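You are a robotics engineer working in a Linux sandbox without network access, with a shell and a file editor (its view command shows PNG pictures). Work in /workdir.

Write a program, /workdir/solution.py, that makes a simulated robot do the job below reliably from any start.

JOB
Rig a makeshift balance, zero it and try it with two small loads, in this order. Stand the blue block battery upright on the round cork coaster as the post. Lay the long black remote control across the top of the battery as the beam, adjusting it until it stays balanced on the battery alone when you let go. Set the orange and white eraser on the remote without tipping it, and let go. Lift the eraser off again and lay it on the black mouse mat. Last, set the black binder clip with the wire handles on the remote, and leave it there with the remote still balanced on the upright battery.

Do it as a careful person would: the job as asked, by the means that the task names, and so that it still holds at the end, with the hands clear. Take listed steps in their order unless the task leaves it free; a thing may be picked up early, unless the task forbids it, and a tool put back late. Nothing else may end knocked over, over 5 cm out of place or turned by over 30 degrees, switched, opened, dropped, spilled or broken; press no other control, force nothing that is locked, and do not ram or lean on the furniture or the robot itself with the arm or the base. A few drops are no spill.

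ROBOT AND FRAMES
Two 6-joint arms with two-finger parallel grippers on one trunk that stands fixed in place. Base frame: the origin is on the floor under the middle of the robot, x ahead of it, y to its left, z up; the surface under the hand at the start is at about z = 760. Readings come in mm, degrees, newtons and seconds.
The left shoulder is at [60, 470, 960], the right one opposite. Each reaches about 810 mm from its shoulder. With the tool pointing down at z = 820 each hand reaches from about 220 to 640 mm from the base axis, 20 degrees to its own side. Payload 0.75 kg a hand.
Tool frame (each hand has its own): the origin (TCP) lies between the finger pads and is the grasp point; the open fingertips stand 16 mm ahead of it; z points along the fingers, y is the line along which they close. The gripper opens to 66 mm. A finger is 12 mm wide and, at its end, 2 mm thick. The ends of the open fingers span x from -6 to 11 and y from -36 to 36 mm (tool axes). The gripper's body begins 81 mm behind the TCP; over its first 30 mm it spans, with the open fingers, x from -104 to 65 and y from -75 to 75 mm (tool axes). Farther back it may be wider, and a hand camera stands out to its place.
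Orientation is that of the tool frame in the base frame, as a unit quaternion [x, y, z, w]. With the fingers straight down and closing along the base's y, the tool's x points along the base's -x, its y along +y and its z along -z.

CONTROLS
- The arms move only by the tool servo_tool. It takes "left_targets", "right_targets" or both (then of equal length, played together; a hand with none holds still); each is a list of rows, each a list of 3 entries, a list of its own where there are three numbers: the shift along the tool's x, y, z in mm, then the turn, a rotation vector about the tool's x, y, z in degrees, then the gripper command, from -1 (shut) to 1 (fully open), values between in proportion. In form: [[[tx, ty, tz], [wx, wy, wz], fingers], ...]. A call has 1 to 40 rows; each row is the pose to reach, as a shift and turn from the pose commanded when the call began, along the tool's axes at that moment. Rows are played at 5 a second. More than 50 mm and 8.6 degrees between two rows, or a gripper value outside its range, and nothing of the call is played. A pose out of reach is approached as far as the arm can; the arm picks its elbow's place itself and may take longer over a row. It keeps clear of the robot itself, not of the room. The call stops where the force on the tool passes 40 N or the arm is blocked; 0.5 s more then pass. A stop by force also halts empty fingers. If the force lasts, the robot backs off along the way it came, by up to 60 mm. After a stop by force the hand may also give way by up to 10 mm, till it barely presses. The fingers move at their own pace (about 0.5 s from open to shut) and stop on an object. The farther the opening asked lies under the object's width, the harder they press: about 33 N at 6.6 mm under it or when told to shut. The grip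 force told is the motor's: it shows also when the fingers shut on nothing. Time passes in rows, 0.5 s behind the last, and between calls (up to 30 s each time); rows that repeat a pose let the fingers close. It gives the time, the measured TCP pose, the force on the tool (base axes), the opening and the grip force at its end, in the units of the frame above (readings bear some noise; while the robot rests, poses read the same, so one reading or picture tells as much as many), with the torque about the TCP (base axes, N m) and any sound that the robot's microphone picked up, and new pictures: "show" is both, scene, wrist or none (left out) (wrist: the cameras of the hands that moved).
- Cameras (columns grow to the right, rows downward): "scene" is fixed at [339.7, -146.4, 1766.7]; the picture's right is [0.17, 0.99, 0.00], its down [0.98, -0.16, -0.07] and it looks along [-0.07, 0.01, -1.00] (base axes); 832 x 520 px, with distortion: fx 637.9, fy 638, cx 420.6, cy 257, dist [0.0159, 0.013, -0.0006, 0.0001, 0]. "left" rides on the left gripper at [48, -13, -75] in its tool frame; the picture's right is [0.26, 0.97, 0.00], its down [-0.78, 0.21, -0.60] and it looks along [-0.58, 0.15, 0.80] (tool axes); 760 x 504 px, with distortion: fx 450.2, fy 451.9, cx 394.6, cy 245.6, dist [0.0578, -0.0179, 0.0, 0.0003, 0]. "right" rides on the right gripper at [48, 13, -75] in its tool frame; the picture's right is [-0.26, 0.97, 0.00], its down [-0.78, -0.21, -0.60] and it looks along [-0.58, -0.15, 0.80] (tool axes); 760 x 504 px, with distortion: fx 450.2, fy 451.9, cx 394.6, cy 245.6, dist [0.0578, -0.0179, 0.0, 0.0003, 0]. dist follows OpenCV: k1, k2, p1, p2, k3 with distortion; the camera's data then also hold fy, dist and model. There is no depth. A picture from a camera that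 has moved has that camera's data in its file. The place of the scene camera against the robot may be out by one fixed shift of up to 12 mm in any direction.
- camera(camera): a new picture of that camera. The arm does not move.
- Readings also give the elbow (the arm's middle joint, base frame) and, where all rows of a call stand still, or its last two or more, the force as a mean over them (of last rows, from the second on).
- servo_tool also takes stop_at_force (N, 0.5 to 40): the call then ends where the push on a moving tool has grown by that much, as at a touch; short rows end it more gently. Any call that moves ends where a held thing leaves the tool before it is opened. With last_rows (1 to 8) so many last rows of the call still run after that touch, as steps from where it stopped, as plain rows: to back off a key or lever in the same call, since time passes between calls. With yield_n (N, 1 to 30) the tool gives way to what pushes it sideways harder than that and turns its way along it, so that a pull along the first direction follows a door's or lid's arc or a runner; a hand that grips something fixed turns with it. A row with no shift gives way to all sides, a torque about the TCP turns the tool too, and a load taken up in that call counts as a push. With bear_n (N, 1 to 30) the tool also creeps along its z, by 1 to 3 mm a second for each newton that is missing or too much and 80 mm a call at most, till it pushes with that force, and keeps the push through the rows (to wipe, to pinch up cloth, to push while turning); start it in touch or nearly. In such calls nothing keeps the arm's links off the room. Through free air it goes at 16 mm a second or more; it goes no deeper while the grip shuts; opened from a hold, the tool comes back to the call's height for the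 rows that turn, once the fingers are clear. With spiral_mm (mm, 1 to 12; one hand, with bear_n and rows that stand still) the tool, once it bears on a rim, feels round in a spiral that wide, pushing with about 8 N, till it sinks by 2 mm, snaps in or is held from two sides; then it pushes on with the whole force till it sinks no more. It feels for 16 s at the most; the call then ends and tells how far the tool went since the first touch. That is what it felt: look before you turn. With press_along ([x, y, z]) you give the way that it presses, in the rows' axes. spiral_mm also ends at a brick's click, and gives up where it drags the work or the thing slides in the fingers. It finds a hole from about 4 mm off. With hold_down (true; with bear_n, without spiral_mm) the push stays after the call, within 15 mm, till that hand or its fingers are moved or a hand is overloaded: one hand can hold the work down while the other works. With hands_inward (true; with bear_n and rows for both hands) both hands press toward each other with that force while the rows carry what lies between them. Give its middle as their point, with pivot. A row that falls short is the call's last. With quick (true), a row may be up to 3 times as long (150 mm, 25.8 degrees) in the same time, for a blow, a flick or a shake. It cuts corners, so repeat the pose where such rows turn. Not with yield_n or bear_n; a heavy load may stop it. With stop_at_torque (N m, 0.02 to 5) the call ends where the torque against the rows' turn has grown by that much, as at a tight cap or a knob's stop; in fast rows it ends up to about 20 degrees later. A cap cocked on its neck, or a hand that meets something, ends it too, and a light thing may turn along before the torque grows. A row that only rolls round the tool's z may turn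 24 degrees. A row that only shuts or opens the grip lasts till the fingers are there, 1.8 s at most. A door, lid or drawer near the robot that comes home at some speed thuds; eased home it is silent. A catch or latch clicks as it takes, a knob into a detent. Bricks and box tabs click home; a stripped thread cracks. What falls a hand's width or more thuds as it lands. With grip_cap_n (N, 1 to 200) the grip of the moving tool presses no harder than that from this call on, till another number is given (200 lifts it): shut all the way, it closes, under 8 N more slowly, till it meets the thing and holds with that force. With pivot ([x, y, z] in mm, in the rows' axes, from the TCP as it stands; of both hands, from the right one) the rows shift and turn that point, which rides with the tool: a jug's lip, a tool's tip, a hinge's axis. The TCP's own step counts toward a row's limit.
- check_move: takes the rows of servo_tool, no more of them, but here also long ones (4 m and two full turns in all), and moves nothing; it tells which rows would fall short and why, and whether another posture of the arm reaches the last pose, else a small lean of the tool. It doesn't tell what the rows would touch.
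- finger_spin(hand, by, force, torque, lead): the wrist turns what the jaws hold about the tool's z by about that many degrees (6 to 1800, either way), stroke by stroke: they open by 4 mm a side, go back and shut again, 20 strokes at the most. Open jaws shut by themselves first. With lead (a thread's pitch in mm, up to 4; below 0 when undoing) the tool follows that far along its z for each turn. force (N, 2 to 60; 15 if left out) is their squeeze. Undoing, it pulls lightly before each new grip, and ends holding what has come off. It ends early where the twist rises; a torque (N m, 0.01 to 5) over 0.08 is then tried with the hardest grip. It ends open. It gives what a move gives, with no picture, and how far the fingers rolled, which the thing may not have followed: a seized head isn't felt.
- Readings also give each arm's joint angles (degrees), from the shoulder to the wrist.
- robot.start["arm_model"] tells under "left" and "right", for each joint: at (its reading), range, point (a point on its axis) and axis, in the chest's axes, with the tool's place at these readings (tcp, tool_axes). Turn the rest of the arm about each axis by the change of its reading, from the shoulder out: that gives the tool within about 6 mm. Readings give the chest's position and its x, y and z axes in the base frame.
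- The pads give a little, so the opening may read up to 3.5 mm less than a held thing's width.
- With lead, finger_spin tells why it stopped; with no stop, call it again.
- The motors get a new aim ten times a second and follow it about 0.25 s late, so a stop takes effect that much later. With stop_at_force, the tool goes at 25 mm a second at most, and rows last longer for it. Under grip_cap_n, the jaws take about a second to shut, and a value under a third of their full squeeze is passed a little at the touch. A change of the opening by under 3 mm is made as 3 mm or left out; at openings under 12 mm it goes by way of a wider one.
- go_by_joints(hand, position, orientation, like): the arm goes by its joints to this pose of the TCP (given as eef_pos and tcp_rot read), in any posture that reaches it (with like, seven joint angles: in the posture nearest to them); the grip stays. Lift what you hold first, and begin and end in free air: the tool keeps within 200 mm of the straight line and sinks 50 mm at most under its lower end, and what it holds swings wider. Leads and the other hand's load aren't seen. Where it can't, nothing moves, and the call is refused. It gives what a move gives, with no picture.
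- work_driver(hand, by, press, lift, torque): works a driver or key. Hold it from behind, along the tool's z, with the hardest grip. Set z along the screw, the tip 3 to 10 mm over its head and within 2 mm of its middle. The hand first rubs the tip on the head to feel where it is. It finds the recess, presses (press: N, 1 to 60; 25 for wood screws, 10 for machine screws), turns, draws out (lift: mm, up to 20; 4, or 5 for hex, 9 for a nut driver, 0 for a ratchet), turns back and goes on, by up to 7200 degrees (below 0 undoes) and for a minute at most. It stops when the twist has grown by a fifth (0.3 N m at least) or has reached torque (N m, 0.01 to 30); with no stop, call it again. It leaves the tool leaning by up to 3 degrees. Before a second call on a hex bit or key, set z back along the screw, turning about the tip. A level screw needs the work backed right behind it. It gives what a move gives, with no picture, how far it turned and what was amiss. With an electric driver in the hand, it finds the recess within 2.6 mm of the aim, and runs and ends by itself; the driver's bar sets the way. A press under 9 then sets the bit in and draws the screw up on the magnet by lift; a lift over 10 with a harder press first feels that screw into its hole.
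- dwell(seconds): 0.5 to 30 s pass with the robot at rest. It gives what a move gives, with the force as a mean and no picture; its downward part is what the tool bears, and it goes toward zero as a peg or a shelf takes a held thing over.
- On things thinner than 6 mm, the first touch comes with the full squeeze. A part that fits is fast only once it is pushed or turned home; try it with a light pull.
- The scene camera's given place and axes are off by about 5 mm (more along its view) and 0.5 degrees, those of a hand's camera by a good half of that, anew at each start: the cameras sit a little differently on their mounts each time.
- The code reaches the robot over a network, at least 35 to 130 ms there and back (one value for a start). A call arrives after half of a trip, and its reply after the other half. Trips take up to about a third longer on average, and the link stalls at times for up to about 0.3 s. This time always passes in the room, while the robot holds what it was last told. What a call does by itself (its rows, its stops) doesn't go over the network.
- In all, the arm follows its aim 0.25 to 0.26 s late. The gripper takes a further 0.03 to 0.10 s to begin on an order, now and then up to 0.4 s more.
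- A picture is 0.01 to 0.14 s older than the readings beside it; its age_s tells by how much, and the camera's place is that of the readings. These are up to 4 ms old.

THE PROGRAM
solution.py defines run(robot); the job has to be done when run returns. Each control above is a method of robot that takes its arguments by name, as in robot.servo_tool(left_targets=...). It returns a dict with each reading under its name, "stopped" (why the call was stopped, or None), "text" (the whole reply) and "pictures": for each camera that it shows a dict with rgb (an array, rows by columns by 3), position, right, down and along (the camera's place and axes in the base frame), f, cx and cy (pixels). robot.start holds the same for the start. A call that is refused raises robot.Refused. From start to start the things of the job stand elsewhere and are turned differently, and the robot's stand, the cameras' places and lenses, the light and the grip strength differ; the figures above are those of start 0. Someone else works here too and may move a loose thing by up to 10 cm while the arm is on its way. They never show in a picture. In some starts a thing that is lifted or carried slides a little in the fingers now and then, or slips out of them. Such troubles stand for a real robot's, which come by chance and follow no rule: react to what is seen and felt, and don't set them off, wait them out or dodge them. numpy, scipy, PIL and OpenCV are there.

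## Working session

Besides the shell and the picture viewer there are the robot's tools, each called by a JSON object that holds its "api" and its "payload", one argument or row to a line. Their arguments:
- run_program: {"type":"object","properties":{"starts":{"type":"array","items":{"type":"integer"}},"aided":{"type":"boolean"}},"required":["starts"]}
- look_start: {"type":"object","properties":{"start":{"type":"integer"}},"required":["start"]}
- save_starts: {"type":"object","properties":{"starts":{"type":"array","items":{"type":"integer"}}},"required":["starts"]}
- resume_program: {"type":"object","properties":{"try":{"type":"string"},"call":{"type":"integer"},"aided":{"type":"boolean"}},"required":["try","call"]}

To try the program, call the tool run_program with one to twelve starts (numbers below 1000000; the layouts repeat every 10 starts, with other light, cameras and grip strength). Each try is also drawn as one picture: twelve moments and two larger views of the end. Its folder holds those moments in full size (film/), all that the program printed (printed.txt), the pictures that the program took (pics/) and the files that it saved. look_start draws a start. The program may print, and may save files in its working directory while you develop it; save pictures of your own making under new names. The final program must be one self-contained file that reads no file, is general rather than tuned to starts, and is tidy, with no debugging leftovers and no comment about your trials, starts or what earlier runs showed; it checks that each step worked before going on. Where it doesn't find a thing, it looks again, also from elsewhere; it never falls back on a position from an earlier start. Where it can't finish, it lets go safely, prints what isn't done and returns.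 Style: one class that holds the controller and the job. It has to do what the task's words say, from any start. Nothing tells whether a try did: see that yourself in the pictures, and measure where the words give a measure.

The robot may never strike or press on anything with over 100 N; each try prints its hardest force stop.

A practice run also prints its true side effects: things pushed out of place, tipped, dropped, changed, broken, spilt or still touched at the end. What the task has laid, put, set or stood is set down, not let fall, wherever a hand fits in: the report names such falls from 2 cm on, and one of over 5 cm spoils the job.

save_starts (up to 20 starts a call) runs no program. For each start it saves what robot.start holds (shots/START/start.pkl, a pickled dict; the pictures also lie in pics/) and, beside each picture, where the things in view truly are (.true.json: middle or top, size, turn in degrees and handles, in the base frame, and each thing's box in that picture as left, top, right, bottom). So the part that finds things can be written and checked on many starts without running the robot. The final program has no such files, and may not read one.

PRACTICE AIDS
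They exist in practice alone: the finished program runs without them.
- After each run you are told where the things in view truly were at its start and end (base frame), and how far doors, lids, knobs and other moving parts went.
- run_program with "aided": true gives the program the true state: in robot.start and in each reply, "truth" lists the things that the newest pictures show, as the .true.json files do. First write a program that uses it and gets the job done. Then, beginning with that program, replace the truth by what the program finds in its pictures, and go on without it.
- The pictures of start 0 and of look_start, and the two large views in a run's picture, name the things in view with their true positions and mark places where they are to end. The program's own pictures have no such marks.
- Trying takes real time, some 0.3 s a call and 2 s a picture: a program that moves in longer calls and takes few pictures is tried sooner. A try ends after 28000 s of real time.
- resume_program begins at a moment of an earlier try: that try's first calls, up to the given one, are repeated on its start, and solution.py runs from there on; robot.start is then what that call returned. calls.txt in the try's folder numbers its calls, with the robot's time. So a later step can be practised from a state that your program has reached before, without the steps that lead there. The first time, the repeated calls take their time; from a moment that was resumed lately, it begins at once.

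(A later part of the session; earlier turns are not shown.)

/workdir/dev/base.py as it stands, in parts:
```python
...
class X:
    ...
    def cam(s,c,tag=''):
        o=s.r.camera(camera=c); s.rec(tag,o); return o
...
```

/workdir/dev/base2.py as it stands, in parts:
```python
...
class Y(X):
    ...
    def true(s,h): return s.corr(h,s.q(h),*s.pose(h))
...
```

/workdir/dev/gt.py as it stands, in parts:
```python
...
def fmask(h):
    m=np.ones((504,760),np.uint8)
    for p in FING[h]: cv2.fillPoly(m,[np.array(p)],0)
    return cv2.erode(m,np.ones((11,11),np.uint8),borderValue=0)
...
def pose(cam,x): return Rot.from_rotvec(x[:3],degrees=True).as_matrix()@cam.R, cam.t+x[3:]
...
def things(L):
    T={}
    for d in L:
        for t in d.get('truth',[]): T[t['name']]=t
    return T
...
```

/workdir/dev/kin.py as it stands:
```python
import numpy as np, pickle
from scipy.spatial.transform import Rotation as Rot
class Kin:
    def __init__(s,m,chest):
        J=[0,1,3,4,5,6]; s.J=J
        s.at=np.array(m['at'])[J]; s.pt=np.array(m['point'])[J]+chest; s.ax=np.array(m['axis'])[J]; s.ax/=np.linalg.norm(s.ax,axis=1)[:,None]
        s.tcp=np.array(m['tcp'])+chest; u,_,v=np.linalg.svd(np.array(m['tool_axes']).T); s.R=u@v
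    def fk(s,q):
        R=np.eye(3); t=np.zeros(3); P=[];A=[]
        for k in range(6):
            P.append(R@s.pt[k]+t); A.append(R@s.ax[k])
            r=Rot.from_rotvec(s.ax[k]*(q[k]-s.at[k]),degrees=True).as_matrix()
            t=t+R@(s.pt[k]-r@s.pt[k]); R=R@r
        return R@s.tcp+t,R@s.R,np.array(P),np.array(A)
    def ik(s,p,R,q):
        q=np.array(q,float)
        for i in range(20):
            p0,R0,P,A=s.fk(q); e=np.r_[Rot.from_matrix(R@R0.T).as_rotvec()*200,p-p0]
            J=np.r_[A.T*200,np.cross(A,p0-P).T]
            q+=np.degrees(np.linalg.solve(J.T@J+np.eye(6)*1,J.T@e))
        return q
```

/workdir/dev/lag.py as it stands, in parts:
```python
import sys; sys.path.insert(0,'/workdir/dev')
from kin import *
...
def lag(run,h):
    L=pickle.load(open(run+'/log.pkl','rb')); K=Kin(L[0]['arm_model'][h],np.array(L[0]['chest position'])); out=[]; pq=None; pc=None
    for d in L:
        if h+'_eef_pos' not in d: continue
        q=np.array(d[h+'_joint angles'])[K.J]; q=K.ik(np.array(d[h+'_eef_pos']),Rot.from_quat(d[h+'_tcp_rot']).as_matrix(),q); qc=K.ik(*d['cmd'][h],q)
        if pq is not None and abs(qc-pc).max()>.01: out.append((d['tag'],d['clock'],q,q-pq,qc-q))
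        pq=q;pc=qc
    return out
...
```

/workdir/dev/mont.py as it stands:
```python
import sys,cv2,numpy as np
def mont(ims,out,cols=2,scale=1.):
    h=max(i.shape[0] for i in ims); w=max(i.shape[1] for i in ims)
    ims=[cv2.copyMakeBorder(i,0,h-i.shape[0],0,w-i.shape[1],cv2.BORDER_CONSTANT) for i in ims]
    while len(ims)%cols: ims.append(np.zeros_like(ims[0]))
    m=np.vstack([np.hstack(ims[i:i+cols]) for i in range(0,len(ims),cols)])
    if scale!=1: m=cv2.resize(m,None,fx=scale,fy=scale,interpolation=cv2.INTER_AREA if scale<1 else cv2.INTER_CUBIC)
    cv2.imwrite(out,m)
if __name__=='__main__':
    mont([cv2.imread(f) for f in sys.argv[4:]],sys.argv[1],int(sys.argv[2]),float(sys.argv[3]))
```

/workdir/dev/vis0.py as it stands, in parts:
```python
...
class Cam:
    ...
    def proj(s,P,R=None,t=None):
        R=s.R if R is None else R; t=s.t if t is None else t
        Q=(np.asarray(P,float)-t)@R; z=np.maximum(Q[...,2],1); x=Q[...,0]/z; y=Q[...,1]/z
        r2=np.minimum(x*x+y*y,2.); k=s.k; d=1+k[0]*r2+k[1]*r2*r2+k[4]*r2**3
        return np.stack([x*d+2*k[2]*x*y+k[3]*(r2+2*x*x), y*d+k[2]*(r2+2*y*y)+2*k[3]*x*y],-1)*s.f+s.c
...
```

View /workdir/start0/pics/000_scene.png

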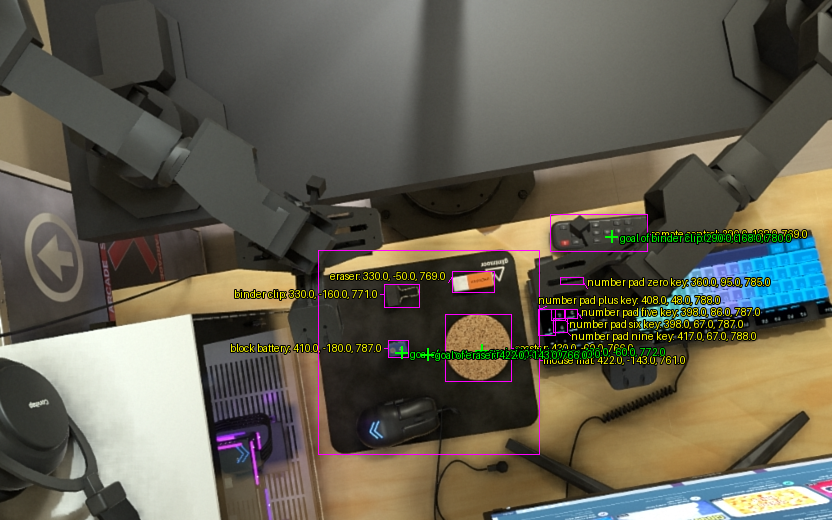

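```bash
cd /workdir; P=runs/007_start0/pics; python3 dev/mont.py /tmp/m.png 2 1 $P/019_right.png $P/029_right.png $P/039_right.png $P/040_left.png $P/060_left.png $P/065_right.png; cat runs/007_start0/trace.txt | cut -c1-170 | head -80
```

```text
 left t 3.6 true [296.8 223.6 930.6] lag [-1.4 -2.4 -1.5] F [9.7, -8.2, -0.6] gap 65.9 0.0  
 right t 6.5 true [ 367.2 -161.2  902.4] lag [-2.7 -1.3  2.5] F [-9.4, -9.6, 1.0] gap 65.9 0.0  
 right t 8.3 true [ 408.8 -183.6  841.2] lag [-2.1 -1.1  2.3] F [-11.1, -7.5, 2.9] gap 40.1 0.2  
 right t 9.6 true [ 411.9 -181.   814.7] lag [0.4 1.1 3.3] F [-2.3, -2.3, 5.0] gap 40.1 0.1  
 right t 10.8 true [ 409.5 -183.5  812.7] lag [ -4.1  -2.6 -13.3] F [13.6, 11.0, -7.4] gap 40.1 0.0  
 right t 11.9 true [ 409.5 -183.7  812.6] lag [-0.7 -0.6  0.7] F [-5.5, -4.5, 2.6] gap 40.1 0.0  
 right t 13.1 true [ 410.6 -182.4  815. ] lag [-0.8 -0.7 -0.5] F [-11.2, -8.6, 0.3] gap 40.1 0.1  
 right t 14.3 true [ 410.8 -182.4  814.9] lag [-0.  -0.5  0.3] F [-7.5, -6.2, 2.5] gap 40.1 0.0  
 right t 15.4 true [ 410.6 -181.8  815.1] lag [0.6 0.5 1.6] F [-2.1, -1.6, 3.7] gap 40.1 0.1  
 right t 16.6 true [ 410.6 -181.2  814.5] lag [1.2 2.1 2.3] F [3.7, 3.3, 3.4] gap 40.1 0.2  
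 right t 17.8 true [ 410.  -183.6  812.7] lag [1.2 1.3 1.3] F [0.7, 2.1, 3.0] gap 40.1 0.0  
   fine 7 [ 0.  -0.8 -1. ]
 right t 18.9 true [ 409.7 -184.4  807.7] lag [1.7 0.1 5.7] F [-1.2, -2.8, 5.0] gap 40.1 0.0  
 right t 20.1 true [ 408.2 -181.9  804.8] lag [-0.1  1.   4.8] F [-4.3, -2.4, 5.7] gap 40.1 0.0  
 right t 21.3 true [ 408.7 -181.3  805.4] lag [-2.   1.9  2.1] F [-11.6, -8.0, 1.2] gap 40.1 0.1  
 right t 22.4 true [ 410.5 -182.8  805.9] lag [ -5.5  -1.1 -12.6] F [5.2, 3.9, -6.6] gap 40.1 0.0  
   fine 4 [ 0.5 -0.1  0.1]
 right t 26.0 true [ 411.3 -183.   806.7] lag [ -4.7  -1.3 -11.8] F [7.4, 5.1, -0.6] gap 16.9 9.6  
    block battery ([410.0, -180.0, 788.0], -91.0, 0, [763.0, 812.0])
 right t 27.2 true [ 409.4 -183.9  823.2] lag [ -5.1  -2.3 -14.9] F [0.7, 0.7, -10.0] gap 16.9 10.2  
 right t 29.8 true [432.  -66.2 826.6] lag [ 0.3 -2.2  0.7] F [-15.0, -16.0, 0.8] gap 16.9 10.1  
 right t 30.9 true [432.1 -61.5 817.8] lag [ 0.9 -1.5  0.9] F [-15.6, -15.9, 2.1] gap 16.9 10.0  
 right t 32.1 true [430.4 -61.3 812.6] lag [ -3.   -3.3 -19.8] F [19.3, 19.8, -5.5] gap 16.9 9.7  
 right t 33.2 true [431.2 -61.  816.8] lag [ -3.4  -1.9 -20.8] F [16.6, 18.0, -6.4] gap 16.9 9.9  
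 right t 34.4 true [432.  -62.2 818.5] lag [ -3.2  -2.1 -20.5] F [18.0, 17.4, -6.9] gap 16.9 9.8  
   fine 4 [0.4 0.1 0.7]
    block battery ([428.0, -60.0, 800.0], -55.0, 1, [775.0, 824.0])
 right t 35.8 true [433.  -63.4 815.2] lag [-0.4  0.5  3. ] F [-5.9, -4.6, 3.8] gap 16.9 10.0  
 right t 37.0 true [434.3 -62.5 812.7] lag [-0.2  0.2  2.2] F [-16.4, -16.1, 3.0] gap 16.9 9.6  
   fine 2 [ 0.3 -0.3 -0.8]
 right t 38.1 true [434.5 -62.2 812.7] lag [0.4 0.2 4.4] F [-16.3, -15.7, 4.5] gap 16.9 9.9  
    block battery ([430.0, -60.0, 793.0], -55.0, 1, [769.0, 818.0])
 right t 40.6 true [434.5 -62.5 811.8] lag [ 0.3 -0.1  3.5] F [9.8, 9.8, 0.6] gap 39.9 0.0  
 right t 43.3 true [434.8 -61.9 872.1] lag [ -1.8  -2.6 -24.4] F [1.2, 0.1, -8.8] gap 39.9 0.0  
 right t 46.7 true [ 311.1 -181.3  857. ] lag [ 1.1 -1.3 -8. ] F [9.4, 11.4, -4.2] gap 65.9 0.0  
    block battery ([431.0, -60.0, 793.0], -55.0, 0, [769.0, 817.0])
 left t 48.7 true [290.9 175.3 846.6] lag [-0.7 -1.6  7.9] F [2.2, 0.2, 7.5] gap 65.9 0.0  
 left t 50.0 true [291.  173.3 804.5] lag [-0.3 -4.1  7. ] F [0.6, -0.6, 5.4] gap 60.0 0.0  
 left t 51.2 true [293.  173.7 810.7] lag [-3.5 -1.6 -4.9] F [6.0, -5.4, -7.3] gap 60.0 0.1  
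 left t 52.4 true [291.1 176.3 804.5] lag [ 0.9 -4.6  6.5] F [1.7, -0.5, 4.5] gap 60.0 0.0  
   fine 3 [ 0.4  0.3 -0.8]
    remote control ([290.0, 168.0, 769.0], 175.0, 0, [760.0, 777.0])
 left t 53.6 true [291.4 175.9 785.7] lag [ 1.8 -4.1  6.5] F [2.3, -0.2, 5.6] gap 60.0 0.1  
   fine 1 [ 0.7 -0.1  0.4]
 left t 54.8 true [290.5 175.9 779.8] lag [ 1.6 -4.4  6. ] F [0.5, -0.8, 4.7] gap 60.0 0.1  
   fine 1 [-0.2 -0.1 -0.6]
    remote control ([290.0, 168.0, 769.0], 175.0, 0, [760.0, 777.0])
 left t 57.6 true [290.2 176.9 778.5] lag [ 1.4 -3.3  4.7] F [-2.3, -0.2, 4.3] gap 45.6 13.2  
    remote control ([291.0, 168.0, 769.0], 175.0, 0, [760.0, 777.0])
 left t 59.0 true [290.2 177.5 799.8] lag [-3.   2.2 -6.2] F [3.4, -1.9, -9.1] gap 45.6 12.8  
    remote control ([291.0, 169.0, 790.0], 175.0, 0, [781.0, 799.0])
 left t 60.6 true [289.5 177.  866.3] lag [-3.3  2.7 -5.6] F [0.0, 0.5, -10.8] gap 45.6 12.8  
 left t 65.2 true [425.7 -51.  859.5] lag [0.6 2.1 3.8] F [-12.9, 19.5, -0.7] gap 45.6 13.2  
 left t 66.3 true [426.2 -54.8 851.2] lag [1.6 0.8 7.7] F [3.1, -3.1, 4.8] gap 45.6 13.3  
 left t 67.5 true [425.4 -54.  846.7] lag [1.6 0.2 7.1] F [-0.9, 3.0, 3.6] gap 45.6 13.2  
   fine 2 [ 0.  -0.5 -0.7]
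    remote control ([431.0, -60.0, 837.0], -145.0, 0, [828.0, 846.0])
    remote control ([431.0, -60.0, 837.0], -145.0, 0, [828.0, 846.0])
    block battery ([431.0, -60.0, 793.0], -55.0, 0, [769.0, 817.0])
 left t 68.7 true [424.4 -53.2 837.3] lag [0.7 1.  6.1] F [-3.3, 3.4, 3.8] gap 45.6 12.9  
 left t 69.9 true [424.5 -53.3 837.2] lag [-0.5  2.3  1.6] F [-3.7, 4.5, 3.0] gap 45.6 13.3  
 left t 71.0 true [425.  -54.1 837.7] lag [-1.   2.2  1. ] F [-6.0, 7.7, 2.1] gap 45.6 13.2  
   fine 3 [-0.5 -0.1 -0.6]
    remote control ([430.0, -60.0, 828.0], -145.0, 0, [819.0, 836.0])
    block battery ([431.0, -60.0, 793.0], -55.0, 0, [769.0, 817.0])
```

View /tmp/m.png

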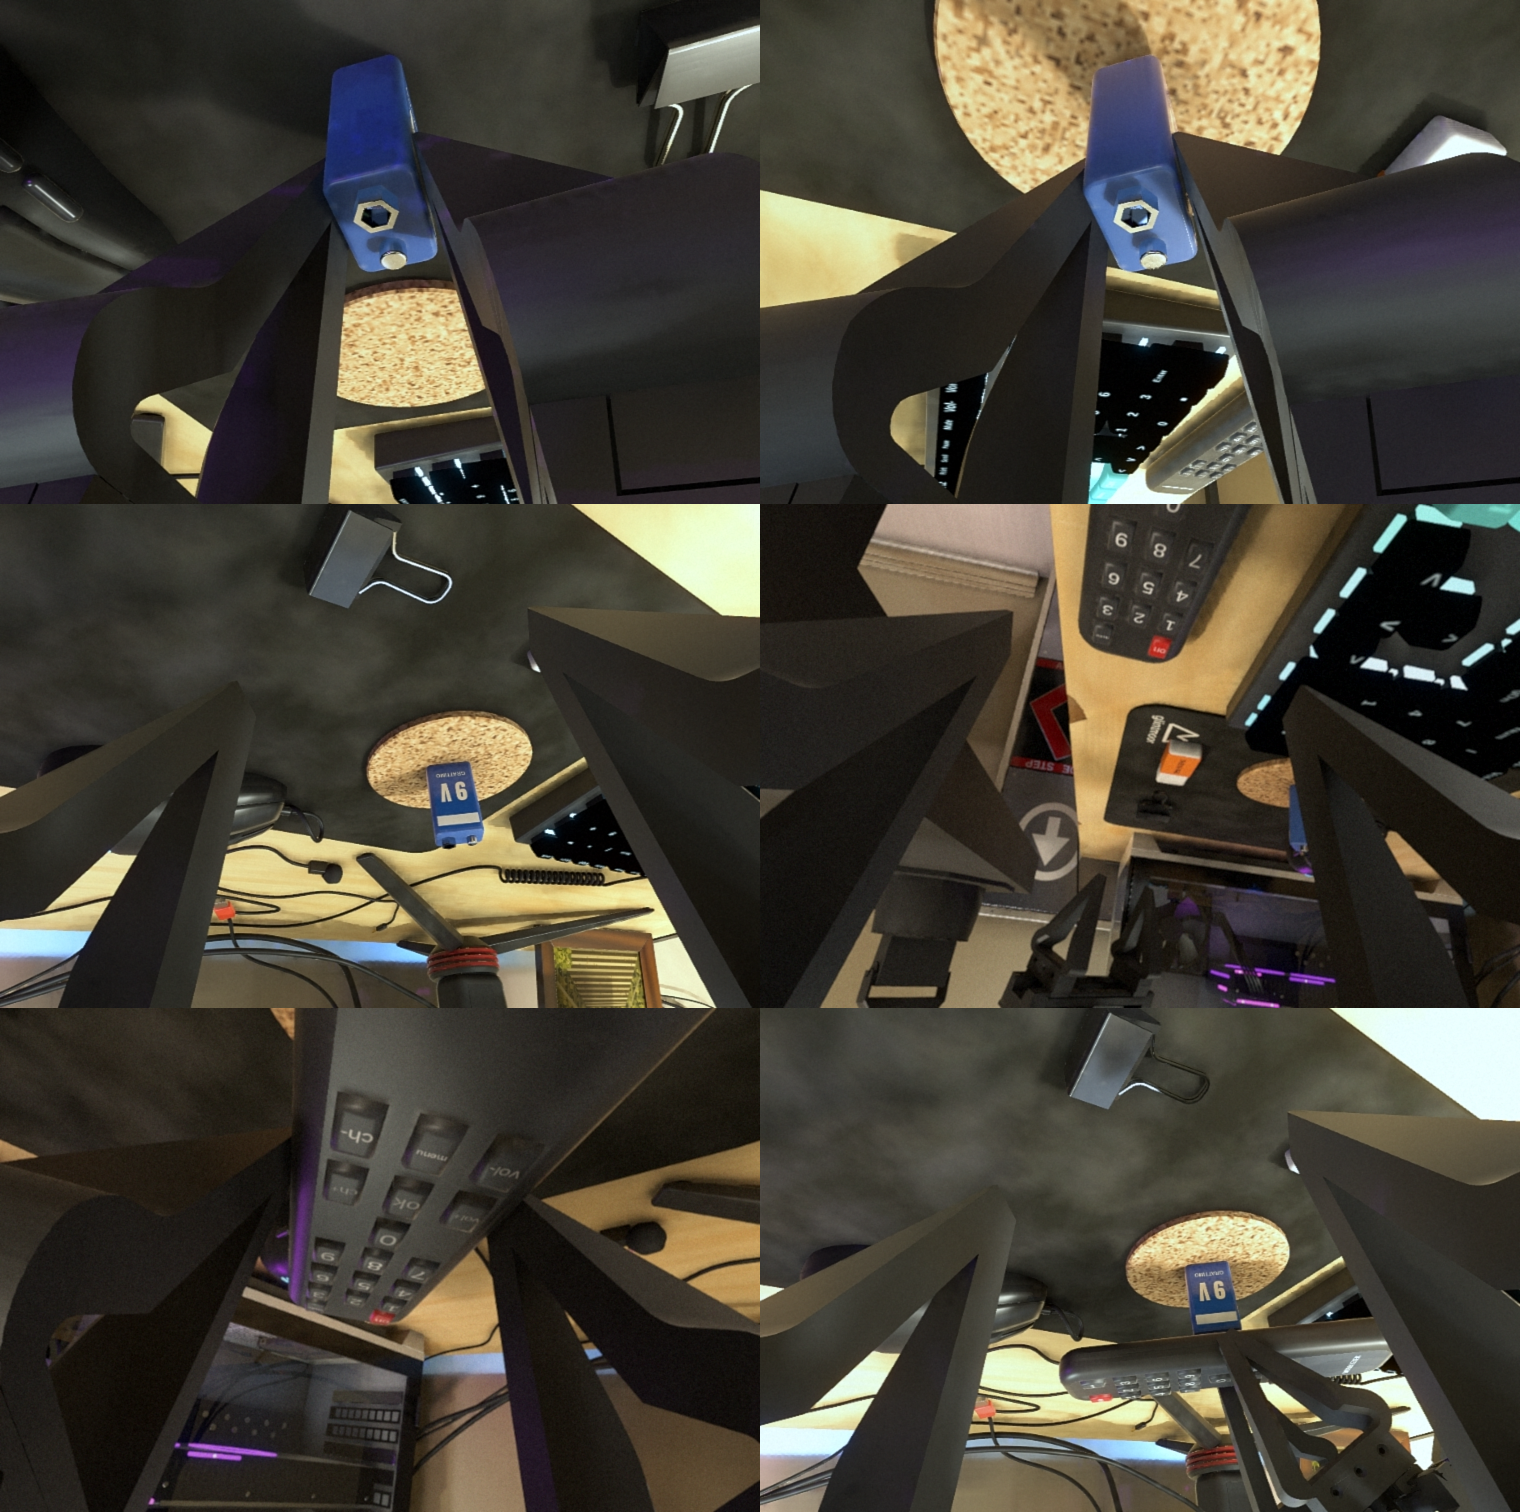

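```bash
cd /workdir; cat dev/lag.py; cat > dev/idplot.py <<'E'
import sys; sys.path.insert(0,'/workdir/dev')
from kin import *
import cv2
rows=[]
for run in sys.argv[1:]:
    L=pickle.load(open(run+'/log.pkl','rb'))
    K={h:Kin(L[0]['arm_model'][h],np.array(L[0]['chest position'])) for h in('left','right')}
    segs=[];cur=[]
    for d in L:
        if d['tag'] in('id','dw'): cur.append(d)
        elif cur: segs.append(cur); cur=[]
    if cur: segs.append(cur)
    for seg,h in zip(segs,['left','right','right','left']):
        C=[];M=[]
        for d in seg:
            q=np.array(d[h+'_joint angles'])[K[h].J]
            M.append(K[h].ik(np.array(d[h+'_eef_pos']),Rot.from_quat(d[h+'_tcp_rot']).as_matrix(),q)); C.append(K[h].ik(*d['cmd'][h],q))
        C=np.array(C);M=np.array(M); ims=[]
        for j in range(6):
            im=np.full((170,260,3),255,np.uint8); s=[60,22,35,45,35,45][j]; m=C[:,j].mean()
            for A,col in((C,(200,0,0)),(M,(0,0,255))):
                P=np.c_[5+np.arange(len(A))*9,85-(A[:,j]-m)*s*.8].astype(np.int32); cv2.polylines(im,[P],False,col,1,cv2.LINE_AA)
                for p in P: cv2.circle(im,tuple(map(int,p)),2,col,-1)
            cv2.putText(im,f'{h[0]} j{j}',(3,12),0,.4,(0,0,0)); cv2.rectangle(im,(0,0),(259,169),(180,180,180)); ims.append(im)
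        rows.append(np.hstack(ims))
cv2.imwrite('/tmp/m.png',np.vstack(rows))
E
python3 dev/idplot.py runs/006_start0 runs/006_start7; cat runs/009_start0/printed.txt runs/010_start0/printed.txt | head -20
```

```text
import sys; sys.path.insert(0,'/workdir/dev')
from kin import *
np.set_printoptions(suppress=True,linewidth=190,precision=2,floatmode='fixed',sign=' ')
def lag(run,h):
    L=pickle.load(open(run+'/log.pkl','rb')); K=Kin(L[0]['arm_model'][h],np.array(L[0]['chest position'])); out=[]; pq=None; pc=None
    for d in L:
        if h+'_eef_pos' not in d: continue
        q=np.array(d[h+'_joint angles'])[K.J]; q=K.ik(np.array(d[h+'_eef_pos']),Rot.from_quat(d[h+'_tcp_rot']).as_matrix(),q); qc=K.ik(*d['cmd'][h],q)
        if pq is not None and abs(qc-pc).max()>.01: out.append((d['tag'],d['clock'],q,q-pq,qc-q))
        pq=q;pc=qc
    return out
if __name__=='__main__':
    for t,c,q,dq,o in lag(sys.argv[1],sys.argv[2]): print('%5s %5.1f'%(t,c),q[[1,2,4]].round(0).astype(int),'dq',dq,'off',o)
asked 0 3 got 0.3 2.2 33.0 tilt 0 0
asked 0 -3 got 6.7 -131.7 7.0 tilt 174 90
held 2.8 0.5
asked 3 0 got 2.8 0.5 33.0 tilt 0 0
held -4.2 -0.7
asked -3 0 got -4.2 -0.7 33.0 tilt 0 0
held 6.4 0.4
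asked 5 0 got 6.4 0.4 33.0 tilt 0 0
held -5.6 -1.0
asked -5 0 got -5.0 -0.2 33.0 tilt 0 0
held 5.6 1.0
asked 7 0 got 5.6 1.0 33.0 tilt 0 0
held -8.6 -0.1
asked -7 0 got -8.6 -0.1 33.0 tilt 0 0
held 9.4 -0.5
asked 9 0 got 26.6 -0.3 24.0 tilt 33 0
```

View /tmp/m.png

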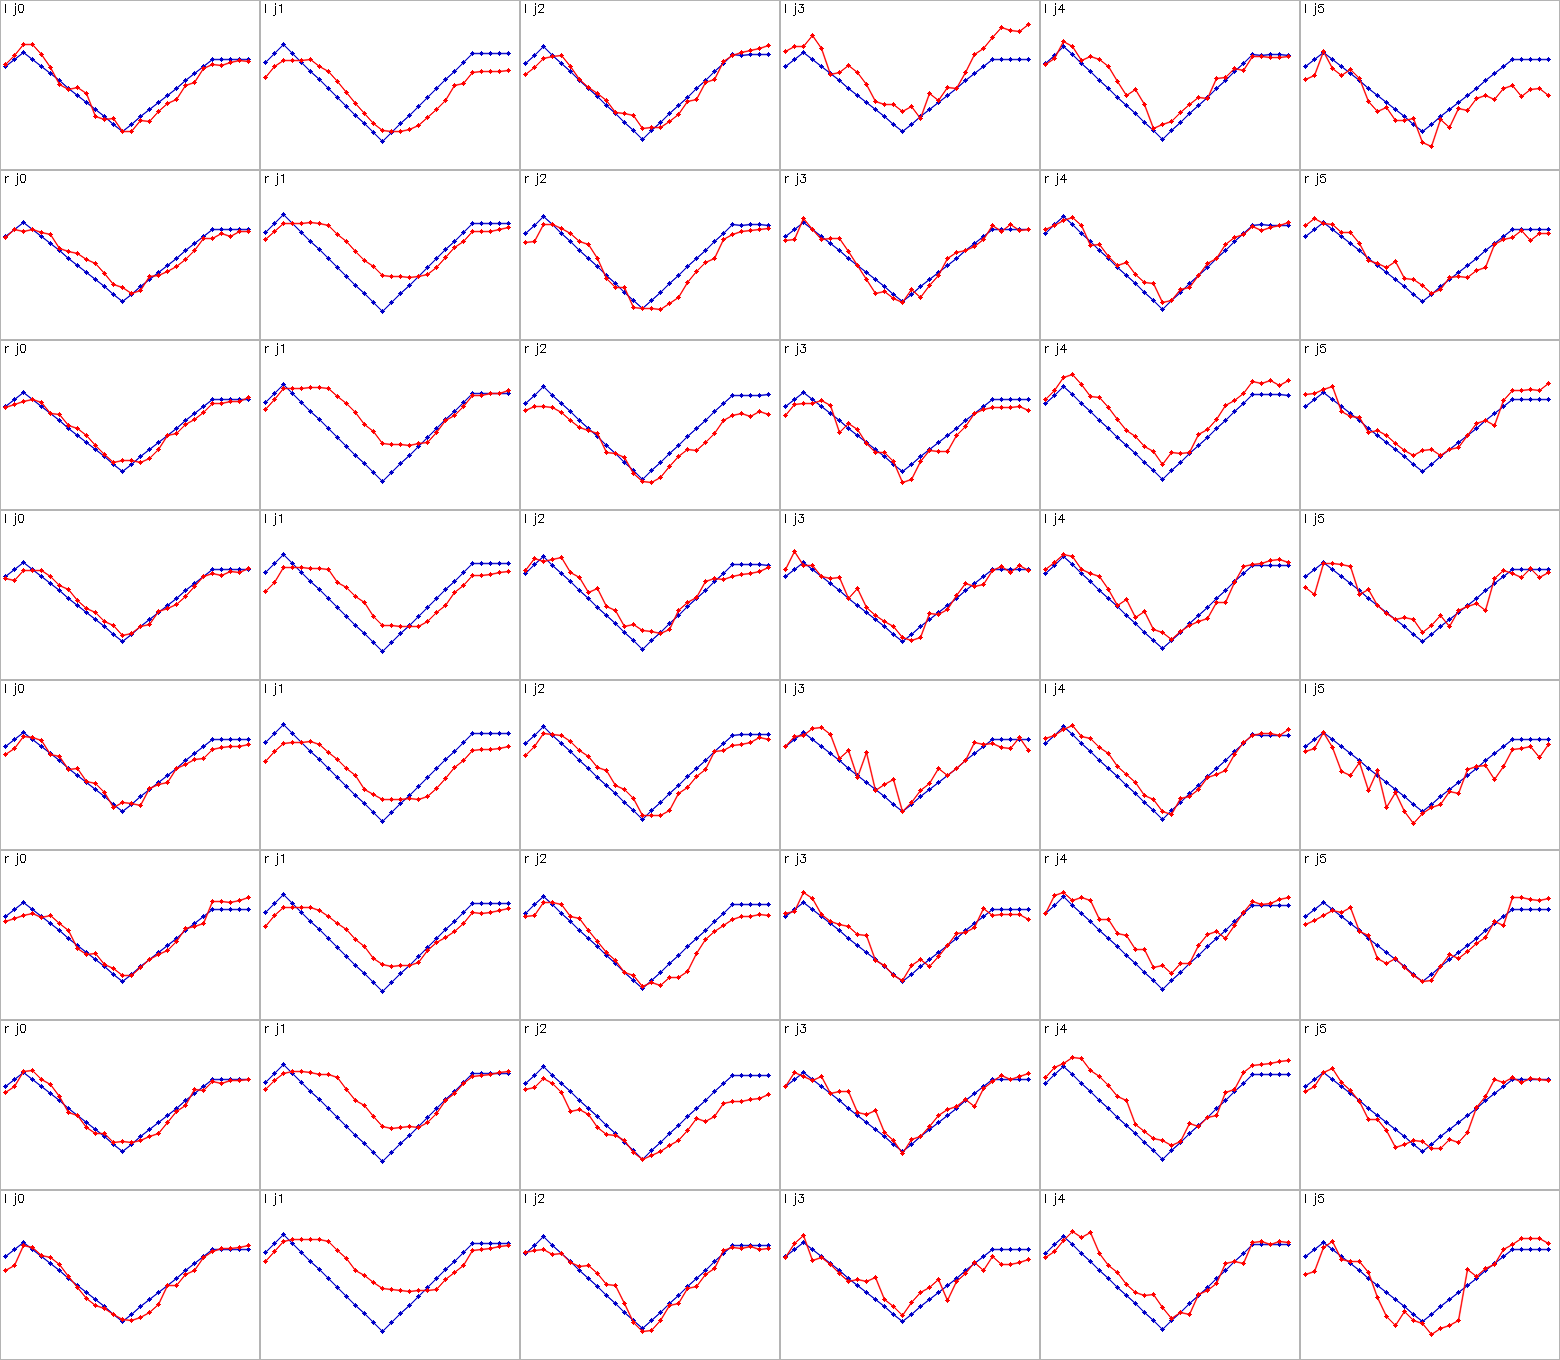

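```bash
cd /workdir; cat > dev/lay.py <<'E'
import json,glob,pickle
for s in range(10):
    T={}
    for f in glob.glob(f'shots/{s}/pics/*.true.json')+glob.glob(f'shots/{s+10}/pics/*.true.json'):
        for t in json.load(open(f))['things']: T[t['name']]=t
    print(s,[(n[:4],T[n]['centre'][:2],T[n]['yaw']) for n in('block battery','coaster','remote control','eraser','binder clip') if n in T], [n for n in T if 'number pad' not in n and n not in('block battery','coaster','remote control','eraser','binder clip','mouse mat')])
E
python3 dev/lay.py
cat > dev/crops.py <<'E'
import sys; sys.path.insert(0,'/workdir/dev')
from gt import *
name=sys.argv[1]; half=float(sys.argv[2]); out=[]
for run in ('runs/004_start0','runs/004_start7'):
    L=pickle.load(open(run+'/log.pkl','rb')); T=things(L); G={g['tag']:g for g in pickle.load(open(run+'/gt.pkl','rb'))}; C=[]
    for d in L:
        if d['tag'] in G:
            g=G[d['tag']]; cam=Cam(d['pictures'][g['h']]); cam.R,cam.t=pose(cam,g['x'])
            c=np.array(T[name]['centre']); uv=cam.proj(c); r=half*450/((c-cam.t)@cam.R[:,2])
            if r>0 and r*.6<uv[0]<760-r*.6 and r*.6<uv[1]<504-r*.6 and fmask(g['h'])[int(uv[1]),int(uv[0])]:
                s=190/r; M=np.array([[s,0,190-s*uv[0]],[0,s,190-s*uv[1]]]); im=cv2.warpAffine(cam.rgb[...,::-1],M,(380,380),flags=cv2.INTER_CUBIC)
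                C.append((r,(255*(im/255.)**.7).astype(np.uint8)[::-1,::-1]))
    C.sort(key=lambda a:-a[0]); out+=[c[1] for c in C[:6]]
mont(out,'/tmp/m.png',4)
E
python3 dev/crops.py 'binder clip' 36
```

```text
0 [('bloc', [410.0, -180.0], -90.0), ('coas', [430.0, -60.0], -90.0), ('remo', [290.0, 168.0], 175.0), ('eras', [330.0, -50.0], -90.0), ('bind', [330.0, -160.0], 0.0)] ['computer glass door']
1 [('bloc', [410.0, -130.0], -90.0), ('coas', [430.0, -10.0], -90.0), ('remo', [274.0, 205.0], 5.0), ('eras', [330.0, 0.0], -90.0), ('bind', [330.0, -110.0], 0.0)] ['computer glass door']
2 [('bloc', [460.0, -180.0], -90.0), ('coas', [480.0, -60.0], -90.0), ('remo', [323.0, 170.0], -175.0), ('eras', [380.0, -50.0], -90.0), ('bind', [380.0, -160.0], 0.0)] ['right key', 'down key', 'left key']
3 [('bloc', [410.0, -180.0], -90.0), ('coas', [430.0, -60.0], -90.0), ('remo', [283.0, 124.0], 13.0), ('eras', [330.0, -50.0], -90.0), ('bind', [330.0, -160.0], 0.0)] []
4 [('bloc', [410.0, -130.0], -90.0), ('coas', [430.0, -10.0], -90.0), ('remo', [279.0, 190.0], -172.0), ('eras', [330.0, 0.0], -90.0), ('bind', [330.0, -110.0], 0.0)] ['computer glass door', 'headset']
5 [('bloc', [460.0, -130.0], -90.0), ('coas', [480.0, -10.0], -90.0), ('remo', [336.0, 164.0], -179.0), ('eras', [380.0, 0.0], -90.0), ('bind', [380.0, -110.0], 0.0)] ['right key', 'down key']
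6 [('bloc', [410.0, -130.0], -90.0), ('coas', [430.0, -10.0], -90.0), ('remo', [285.0, 171.0], 175.0), ('eras', [330.0, 0.0], -90.0), ('bind', [330.0, -110.0], 0.0)] []
7 [('bloc', [460.0, -130.0], -90.0), ('coas', [480.0, -10.0], -90.0), ('remo', [330.0, 177.0], 5.0), ('eras', [380.0, 0.0], -90.0), ('bind', [380.0, -110.0], 0.0)] ['right key', 'down key']
8 [('bloc', [460.0, -130.0], -90.0), ('coas', [480.0, -10.0], -90.0), ('remo', [329.0, 173.0], -169.0), ('eras', [380.0, 0.0], -90.0), ('bind', [380.0, -110.0], 0.0)] ['forward thumb button', 'back thumb button', 'computer glass door', 'left mouse button', 'scroll wheel', 'computer mouse', 'right key', 'down key']
9 [('bloc', [460.0, -180.0], -90.0), ('coas', [480.0, -60.0], -90.0), ('remo', [330.0, 121.0], -10.0), ('eras', [380.0, -50.0], -90.0), ('bind', [380.0, -160.0], 0.0)] ['computer glass door', 'right key', 'down key']
```

View /tmp/m.png

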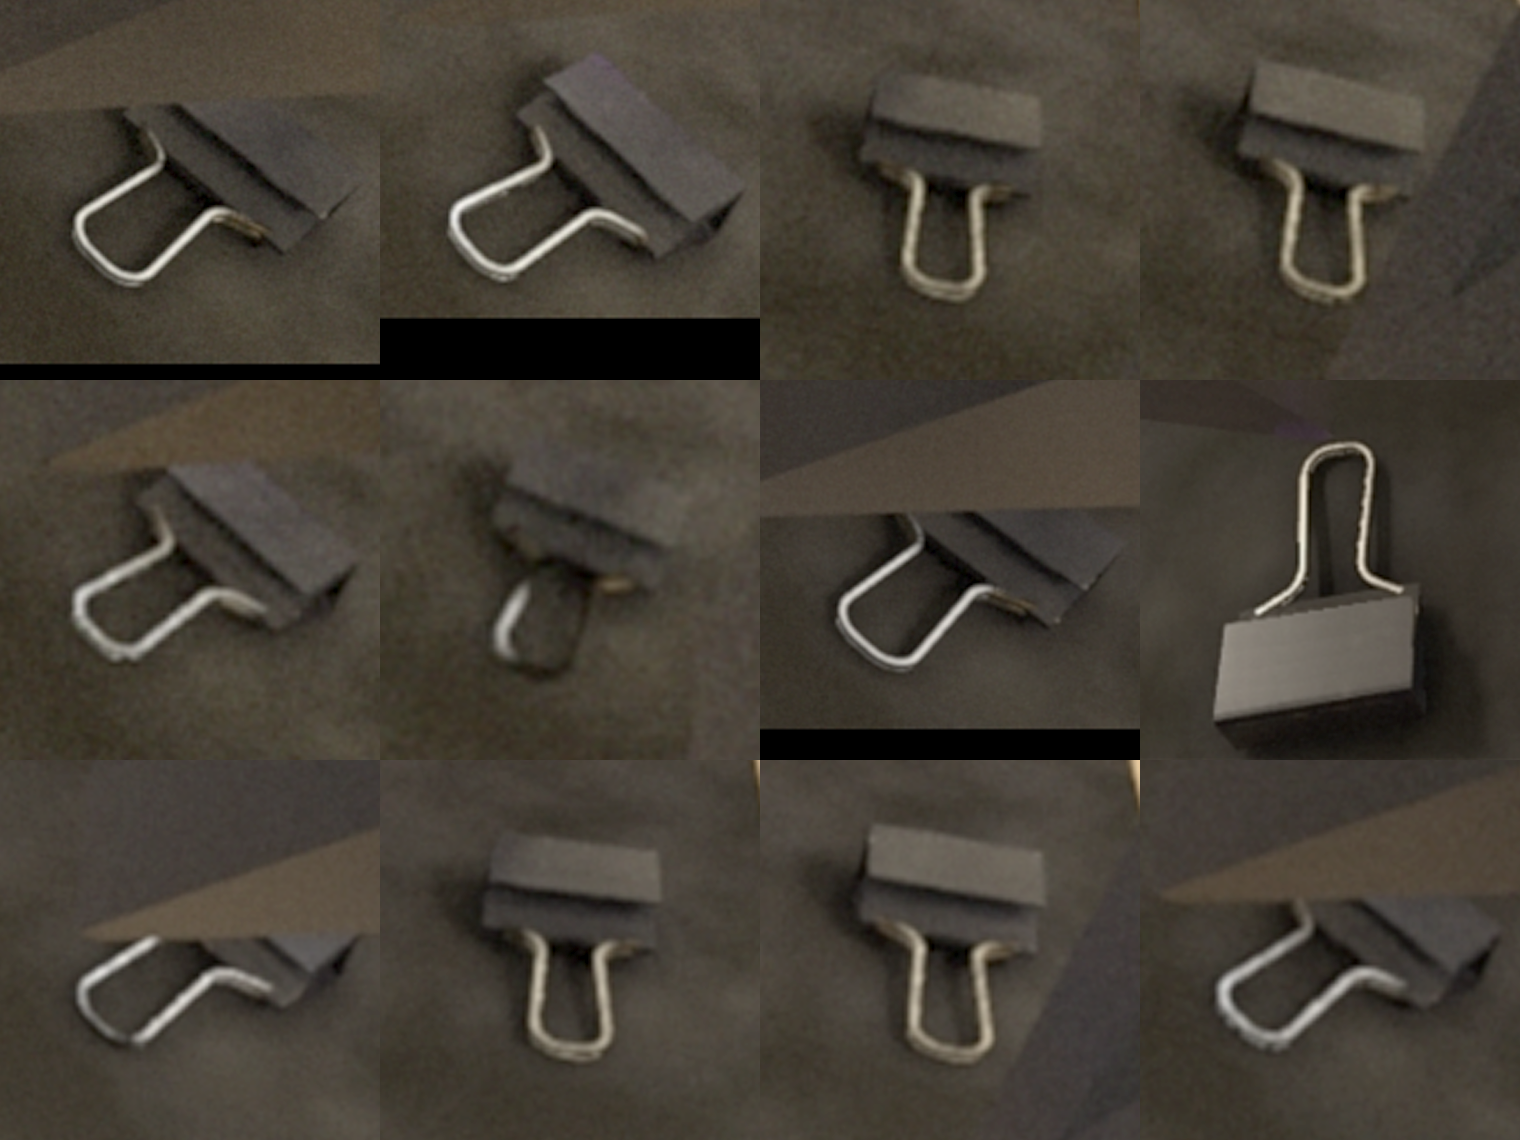

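```bash
cd /workdir; cat > dev/idstat.py <<'E'
import sys; sys.path.insert(0,'/workdir/dev')
from kin import *
np.set_printoptions(suppress=True,linewidth=190,precision=2,floatmode='fixed',sign=' ')
RR=[]
for run in sys.argv[1:]:
    L=pickle.load(open(run+'/log.pkl','rb'))
    K={h:Kin(L[0]['arm_model'][h],np.array(L[0]['chest position'])) for h in('left','right')}
    segs=[];cur=[]
    for d in L:
        if d['tag'] in('id','dw'): cur.append(d)
        elif cur: segs.append(cur); cur=[]
    if cur: segs.append(cur)
    for seg,h in zip(segs,['left','right','right','left']):
        C=[];M=[]
        for d in seg:
            q=np.array(d[h+'_joint angles'])[K[h].J]
            M.append(K[h].ik(np.array(d[h+'_eef_pos']),Rot.from_quat(d[h+'_tcp_rot']).as_matrix(),q)); C.append(K[h].ik(*d['cmd'][h],q))
        O=np.array(C)-np.array(M); dn=O[9:14]; up=O[19:24]
        print(run[-7:],h[0],'q',np.array(M[0]).round(0).astype(int),'half',(up.mean(0)-dn.mean(0))/2,'mid',(up.mean(0)+dn.mean(0))/2)
        RR+= [dn-dn.mean(0),up-up.mean(0)]
RR=np.array(RR); print('sd',RR.std((0,1))*1.12); print('sd of diff',np.diff(RR,axis=1).std((0,1))); print(np.corrcoef(RR.reshape(-1,6).T))
print(L[5]['left_tcp_rot'],L[5]['left_eef_pos'],L[0]['pictures']['left']['along'],L[0]['pictures']['left']['position'])
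E
python3 dev/idstat.py runs/006_start0 runs/006_start7 runs/006_start13; python3 dev/lag.py runs/008_start0 left
```

```text
_start0 l q [ 39   7 128  42  33 -84] half [ 0.08  0.86  0.21  0.03  0.22  0.20] mid [ 0.06  0.22 -0.07 -0.40 -0.27  0.35]
_start0 r q [ 46  21 101  12  47 -41] half [ 0.21  1.21  0.18 -0.10  0.17  0.29] mid [-0.07 -0.76  0.24  0.07 -0.23 -0.06]
_start0 r q [ 46  37  71   6  53 -16] half [ 0.11  1.25  0.34  0.05  0.08  0.12] mid [-0.00 -1.07  0.40  0.09 -0.49 -0.16]
_start0 l q [52 41 67  3 40 -5] half [ 0.10  1.18  0.24  0.08  0.29  0.14] mid [-0.03 -0.44 -0.20 -0.07 -0.23 -0.04]
_start7 l q [ 39   7 128  42  34 -84] half [ 0.10  1.03  0.31  0.16  0.23 -0.02] mid [ 0.03 -0.02 -0.06 -0.20 -0.10  0.34]
_start7 r q [ 46  20 101  12  47 -41] half [ 0.04  0.99  0.26  0.04  0.33 -0.01] mid [-0.03 -0.51  0.16 -0.05 -0.33  0.05]
_start7 r q [ 46  37  71   6  53 -17] half [ 0.03  1.10  0.32  0.13  0.19 -0.13] mid [ 0.01 -0.98  0.40 -0.05 -0.36 -0.01]
_start7 l q [51 42 67  3 40 -6] half [ 0.02  1.39  0.18  0.22  0.33 -0.22] mid [ 0.07 -0.80 -0.05 -0.07 -0.28  0.14]
start13 l q [ 39   7 128  42  34 -84] half [ 0.10  1.01  0.26  0.05  0.23  0.06] mid [ 0.06  0.19 -0.22 -0.77 -0.12  0.73]
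start13 r q [ 46  21 101  12  47 -41] half [ 0.04  1.00  0.21  0.06  0.39 -0.03] mid [ 0.06 -0.73  0.37  0.08 -0.26  0.14]
start13 r q [ 46  38  71   6  53 -16] half [ 0.07  1.13  0.29  0.07  0.18  0.01] mid [ 0.00 -1.14  0.65  0.10 -0.55  0.04]
start13 l q [52 41 67  4 40 -6] half [ 0.11  1.26  0.26  0.19  0.06 -0.08] mid [ 0.02 -0.28 -0.35 -0.28  0.11  0.19]
sd [ 0.08  0.13  0.21  0.19  0.20  0.22]
sd of diff [ 0.11  0.16  0.22  0.24  0.27  0.28]
[[ 1.00  0.11 -0.04 -0.44 -0.19  0.57]
 [ 0.11  1.00 -0.62 -0.19  0.42  0.19]
 [-0.04 -0.62  1.00  0.39 -0.48 -0.32]
 [-0.44 -0.19  0.39  1.00 -0.28 -0.74]
 [-0.19  0.42 -0.48 -0.28  1.00  0.19]
 [ 0.57  0.19 -0.32 -0.74  0.19  1.00]]
[0.682, 0.691, -0.181, 0.159] [292.3, 180.1, 855.0] [ 0.57  0.16 -0.81] [  304.00    20.50  1057.70]
       72.3 [ 49  61  40] dq [-0.03  0.08 -0.13  0.14 -0.57 -0.11] off [ 0.11  0.19  0.27 -0.36 -0.63  0.31]
       73.6 [ 49  62  40] dq [ 0.07 -0.04  0.25 -0.79 -0.17  0.44] off [ 0.10  0.25  0.41  0.17 -0.38  0.06]
       74.8 [ 49  62  40] dq [ 0.00 -0.00  0.42  0.34 -0.32  0.09] off [ 0.08  0.85  0.17  0.36  0.07 -0.26]
       76.0 [ 49  62  40] dq [-0.00 -0.02  0.02  0.14 -0.00 -0.46] off [ 0.07  1.11 -0.06  0.40  0.40 -0.13]
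```

```bash
cd /workdir; cat > dev/idstat2.py <<'E'
import sys; sys.path.insert(0,'/workdir/dev')
from kin import *
np.set_printoptions(suppress=True,linewidth=190,precision=2,floatmode='fixed',sign=' ')
run=sys.argv[1]
L=pickle.load(open(run+'/log.pkl','rb'))
K={h:Kin(L[0]['arm_model'][h],np.array(L[0]['chest position'])) for h in('left','right')}
segs=[];cur=[]
for d in L:
    if d['tag'] in('id','dw'): cur.append(d)
    elif cur: segs.append(cur); cur=[]
if cur: segs.append(cur)
seg=segs[3];h='left'
for d in seg:
    q=np.array(d[h+'_joint angles'])[K[h].J]; p=np.array(d[h+'_eef_pos']); R=Rot.from_quat(d[h+'_tcp_rot']).as_matrix()
    m=K[h].ik(p,R,q); c=K[h].ik(*d['cmd'][h],q)
    print('c-q',c-q,'m-q',m-q,'dp',p-d['cmd'][h][0],'dr',Rot.from_matrix(R@d['cmd'][h][1].T).as_rotvec(degrees=True))
print(repr(L[0]['pictures']['left']['along']),repr(L[0]['pictures']['left']['position']))
print(seg[3]['text'])
E
python3 dev/idstat2.py runs/006_start0
```

```text
c-q [ 0.10  1.09  0.03 -0.26 -0.28  0.38] m-q [ 0.06  0.01  0.15 -0.06 -0.14  0.07] dp [ 0.37 -0.45 10.77] dr [-0.66 -0.48 -0.16]
c-q [ 0.25  1.09 -0.17 -0.46 -0.08  0.68] m-q [ 0.01  0.00  0.07  0.05 -0.01 -0.02] dp [  1.40   0.61  10.17] dr [-0.70 -0.39 -0.20]
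c-q [ 0.20  0.79  0.03  0.14  0.12 -0.02] m-q [ 0.02  0.07 -0.14  0.05  0.18 -0.06] dp [ 2.90 -0.14  8.80] dr [-0.58 -0.59  0.11]
c-q [ 0.05  0.29 -0.27 -0.06 -0.28 -0.22] m-q [ 0.02  0.06 -0.07  0.05  0.02 -0.06] dp [-0.90  1.21  0.67] dr [ 0.10  0.33  0.19]
c-q [-0.10 -0.21 -0.57  0.04 -0.18 -0.42] m-q [ 0.02  0.05  0.01  0.03 -0.05 -0.10] dp [-3.23  2.05 -7.03] dr [ 0.68  0.73  0.15]
c-q [-0.15 -0.71 -0.27 -0.16 -0.38 -0.52] m-q [ 0.00 -0.01  0.06 -0.02 -0.08 -0.03] dp [ -3.80   1.50 -10.60] dr [ 0.82  1.16  0.30]
c-q [-0.10 -1.21 -0.47 -0.36 -0.48  0.08] m-q [ 0.00  0.03 -0.01  0.01 -0.01 -0.03] dp [ -4.90   2.85 -17.74] dr [ 1.51  1.59 -0.10]
c-q [-0.15 -1.71 -0.17 -0.16 -0.38 -0.02] m-q [ 0.03 -0.03  0.04 -0.16 -0.06  0.22] dp [ -4.14   1.90 -20.75] dr [ 1.64  1.49  0.01]
c-q [-0.10 -1.51 -0.47 -0.36 -0.28 -0.02] m-q [-0.00 -0.10  0.19  0.10 -0.23 -0.03] dp [ -4.61   2.35 -20.52] dr [ 1.39  1.68  0.03]
c-q [-0.15 -1.61 -0.37  0.04 -0.48 -0.12] m-q [-0.07  0.03 -0.04  0.19  0.10 -0.16] dp [ -4.00   2.89 -21.95] dr [ 1.90  1.72 -0.09]
c-q [-0.20 -1.61 -0.37  0.04 -0.38 -0.22] m-q [-0.05  0.03  0.11  0.16 -0.16 -0.23] dp [ -4.13   1.94 -22.35] dr [ 1.75  1.57 -0.13]
c-q [-0.15 -1.71 -0.27 -0.26 -0.68 -0.12] m-q [-0.04  0.08 -0.08 -0.10  0.07  0.15] dp [ -3.98   2.19 -23.21] dr [ 1.92  1.99  0.12]
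c-q [-0.20 -1.51 -0.47 -0.26 -0.38 -0.32] m-q [-0.01  0.00  0.10 -0.04  0.03  0.09] dp [ -4.75   1.63 -22.22] dr [ 1.63  1.96  0.18]
c-q [-0.15 -1.51 -0.57  0.14 -0.58 -0.42] m-q [-0.03 -0.02  0.08  0.24  0.00 -0.18] dp [ -4.25   2.67 -22.99] dr [ 1.94  1.94  0.08]
c-q [-0.00 -1.01 -0.27  0.14 -0.18 -0.22] m-q [ 0.02 -0.05  0.07 -0.03 -0.13  0.02] dp [ -1.15   1.63 -13.62] dr [ 1.06  0.86  0.13]
c-q [ 0.05 -0.41  0.13  0.14 -0.08 -0.22] m-q [ 0.06  0.03  0.08 -0.17 -0.04  0.09] dp [ 0.32  0.49 -4.81] dr [ 0.41  0.20  0.16]
c-q [ 0.10  0.09  0.33 -0.06 -0.08 -0.02] m-q [-0.00  0.01  0.13  0.12 -0.16 -0.20] dp [ 1.27 -0.36  2.45] dr [-0.31 -0.17  0.00]
c-q [-0.05  0.59 -0.07  0.04  0.22 -0.02] m-q [-0.03  0.03  0.10 -0.01 -0.01  0.04] dp [ 0.20 -0.31  5.55] dr [-0.47 -0.40  0.03]
c-q [ 0.10  0.79 -0.07  0.14  0.22  0.18] m-q [ 0.04  0.01  0.09  0.01 -0.18  0.15] dp [ 1.49 -0.25  8.38] dr [-0.70 -0.75  0.02]
c-q [ 0.15  0.79  0.03 -0.16  0.12  0.28] m-q [ 0.02  0.02  0.07 -0.08 -0.01  0.12] dp [ 1.66  0.10  8.45] dr [-0.65 -0.54  0.03]
c-q [ 0.10  0.89 -0.17 -0.06  0.32  0.38] m-q [-0.01 -0.01  0.12  0.13 -0.11 -0.16] dp [ 1.30 -0.25  8.76] dr [-0.74 -0.75 -0.26]
c-q [ 0.05  0.59  0.13  0.14 -0.08 -0.22] m-q [-0.01 -0.07  0.23  0.07 -0.11 -0.07] dp [ 0.90  0.10  6.60] dr [-0.46 -0.34  0.17]
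c-q [-0.00  0.69  0.43  0.24 -0.38 -0.12] m-q [ 0.01 -0.05  0.21  0.01 -0.14  0.03] dp [ 1.17 -0.85  9.17] dr [-0.48 -0.54  0.04]
c-q [ 0.05  0.69  0.43  0.04 -0.08  0.08] m-q [-0.04  0.01  0.02  0.02 -0.06 -0.05] dp [ 2.60 -1.69 10.07] dr [-0.78 -0.72 -0.03]
c-q [ 0.05  0.69  0.43  0.04 -0.08  0.08] m-q [-0.07  0.04  0.09  0.12 -0.04 -0.14] dp [ 2.50 -1.29  9.37] dr [-0.73 -0.62 -0.05]
c-q [ 0.05  0.59  0.33  0.04 -0.18  0.08] m-q [ 0.01 -0.04  0.01 -0.06 -0.03  0.10] dp [ 1.80 -1.19  8.67] dr [-0.57 -0.55  0.02]
c-q [ 0.05  0.59  0.23  0.04 -0.18  0.08] m-q [-0.01  0.06  0.01  0.14  0.01 -0.15] dp [ 1.20 -0.79  6.97] dr [-0.44 -0.37 -0.11]
c-q [ 0.05  0.39  0.13  0.04 -0.28  0.08] m-q [ 0.06 -0.04  0.03  0.00 -0.18 -0.00] dp [ 0.50 -0.69  5.17] dr [-0.29 -0.32 -0.10]
array([ 0.57,  0.16, -0.81]) array([  302.10,    42.30,  1076.20])
clock: 171.3
left_eef_pos: [441.9, -26.6, 864.6]
left_tcp_rot: [0.442, 0.86, -0.124, 0.223]
left_contact_force: [-4.8, 6.4, 1.1]
left_mean force: [-4.19, 6.08, 0.92]
left_ft_torque: [0.04, -0.07, -0.06]
left_finger_gap: 65.9
left_grip_force: 0.0
left_joint angles: [51.7, 42.4, 0.0, 67.7, 3.4, 40.5, -4.7]
left_elbow: [212.9, 276.9, 1140.9]
right_eef_pos: [301.5, -159.0, 941.7]
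right_tcp_rot: [-0.384, 0.92, 0.03, 0.072]
right_contact_force: [5.4, 7.0, -2.9]
right_mean force: [6.78, 7.3, -3.59]
right_ft_torque: [0.23, -0.12, 0.01]
right_finger_gap: 65.9
right_grip_force: 0.1
right_joint angles: [52.7, 5.1, 0.0, 107.3, -1.3, 58.8, 8.0]
right_elbow: [112.1, -402.2, 1254.0]
left joints allow a turn about the tool's z of: [170.0, -180.0]
chest position: [-0.0, 0.0, 960.3]
chest axes: [[1.0, 0.0, 0.0], [0.0, 1.0, 0.0], [0.0, 0.0, 1.0]]
```

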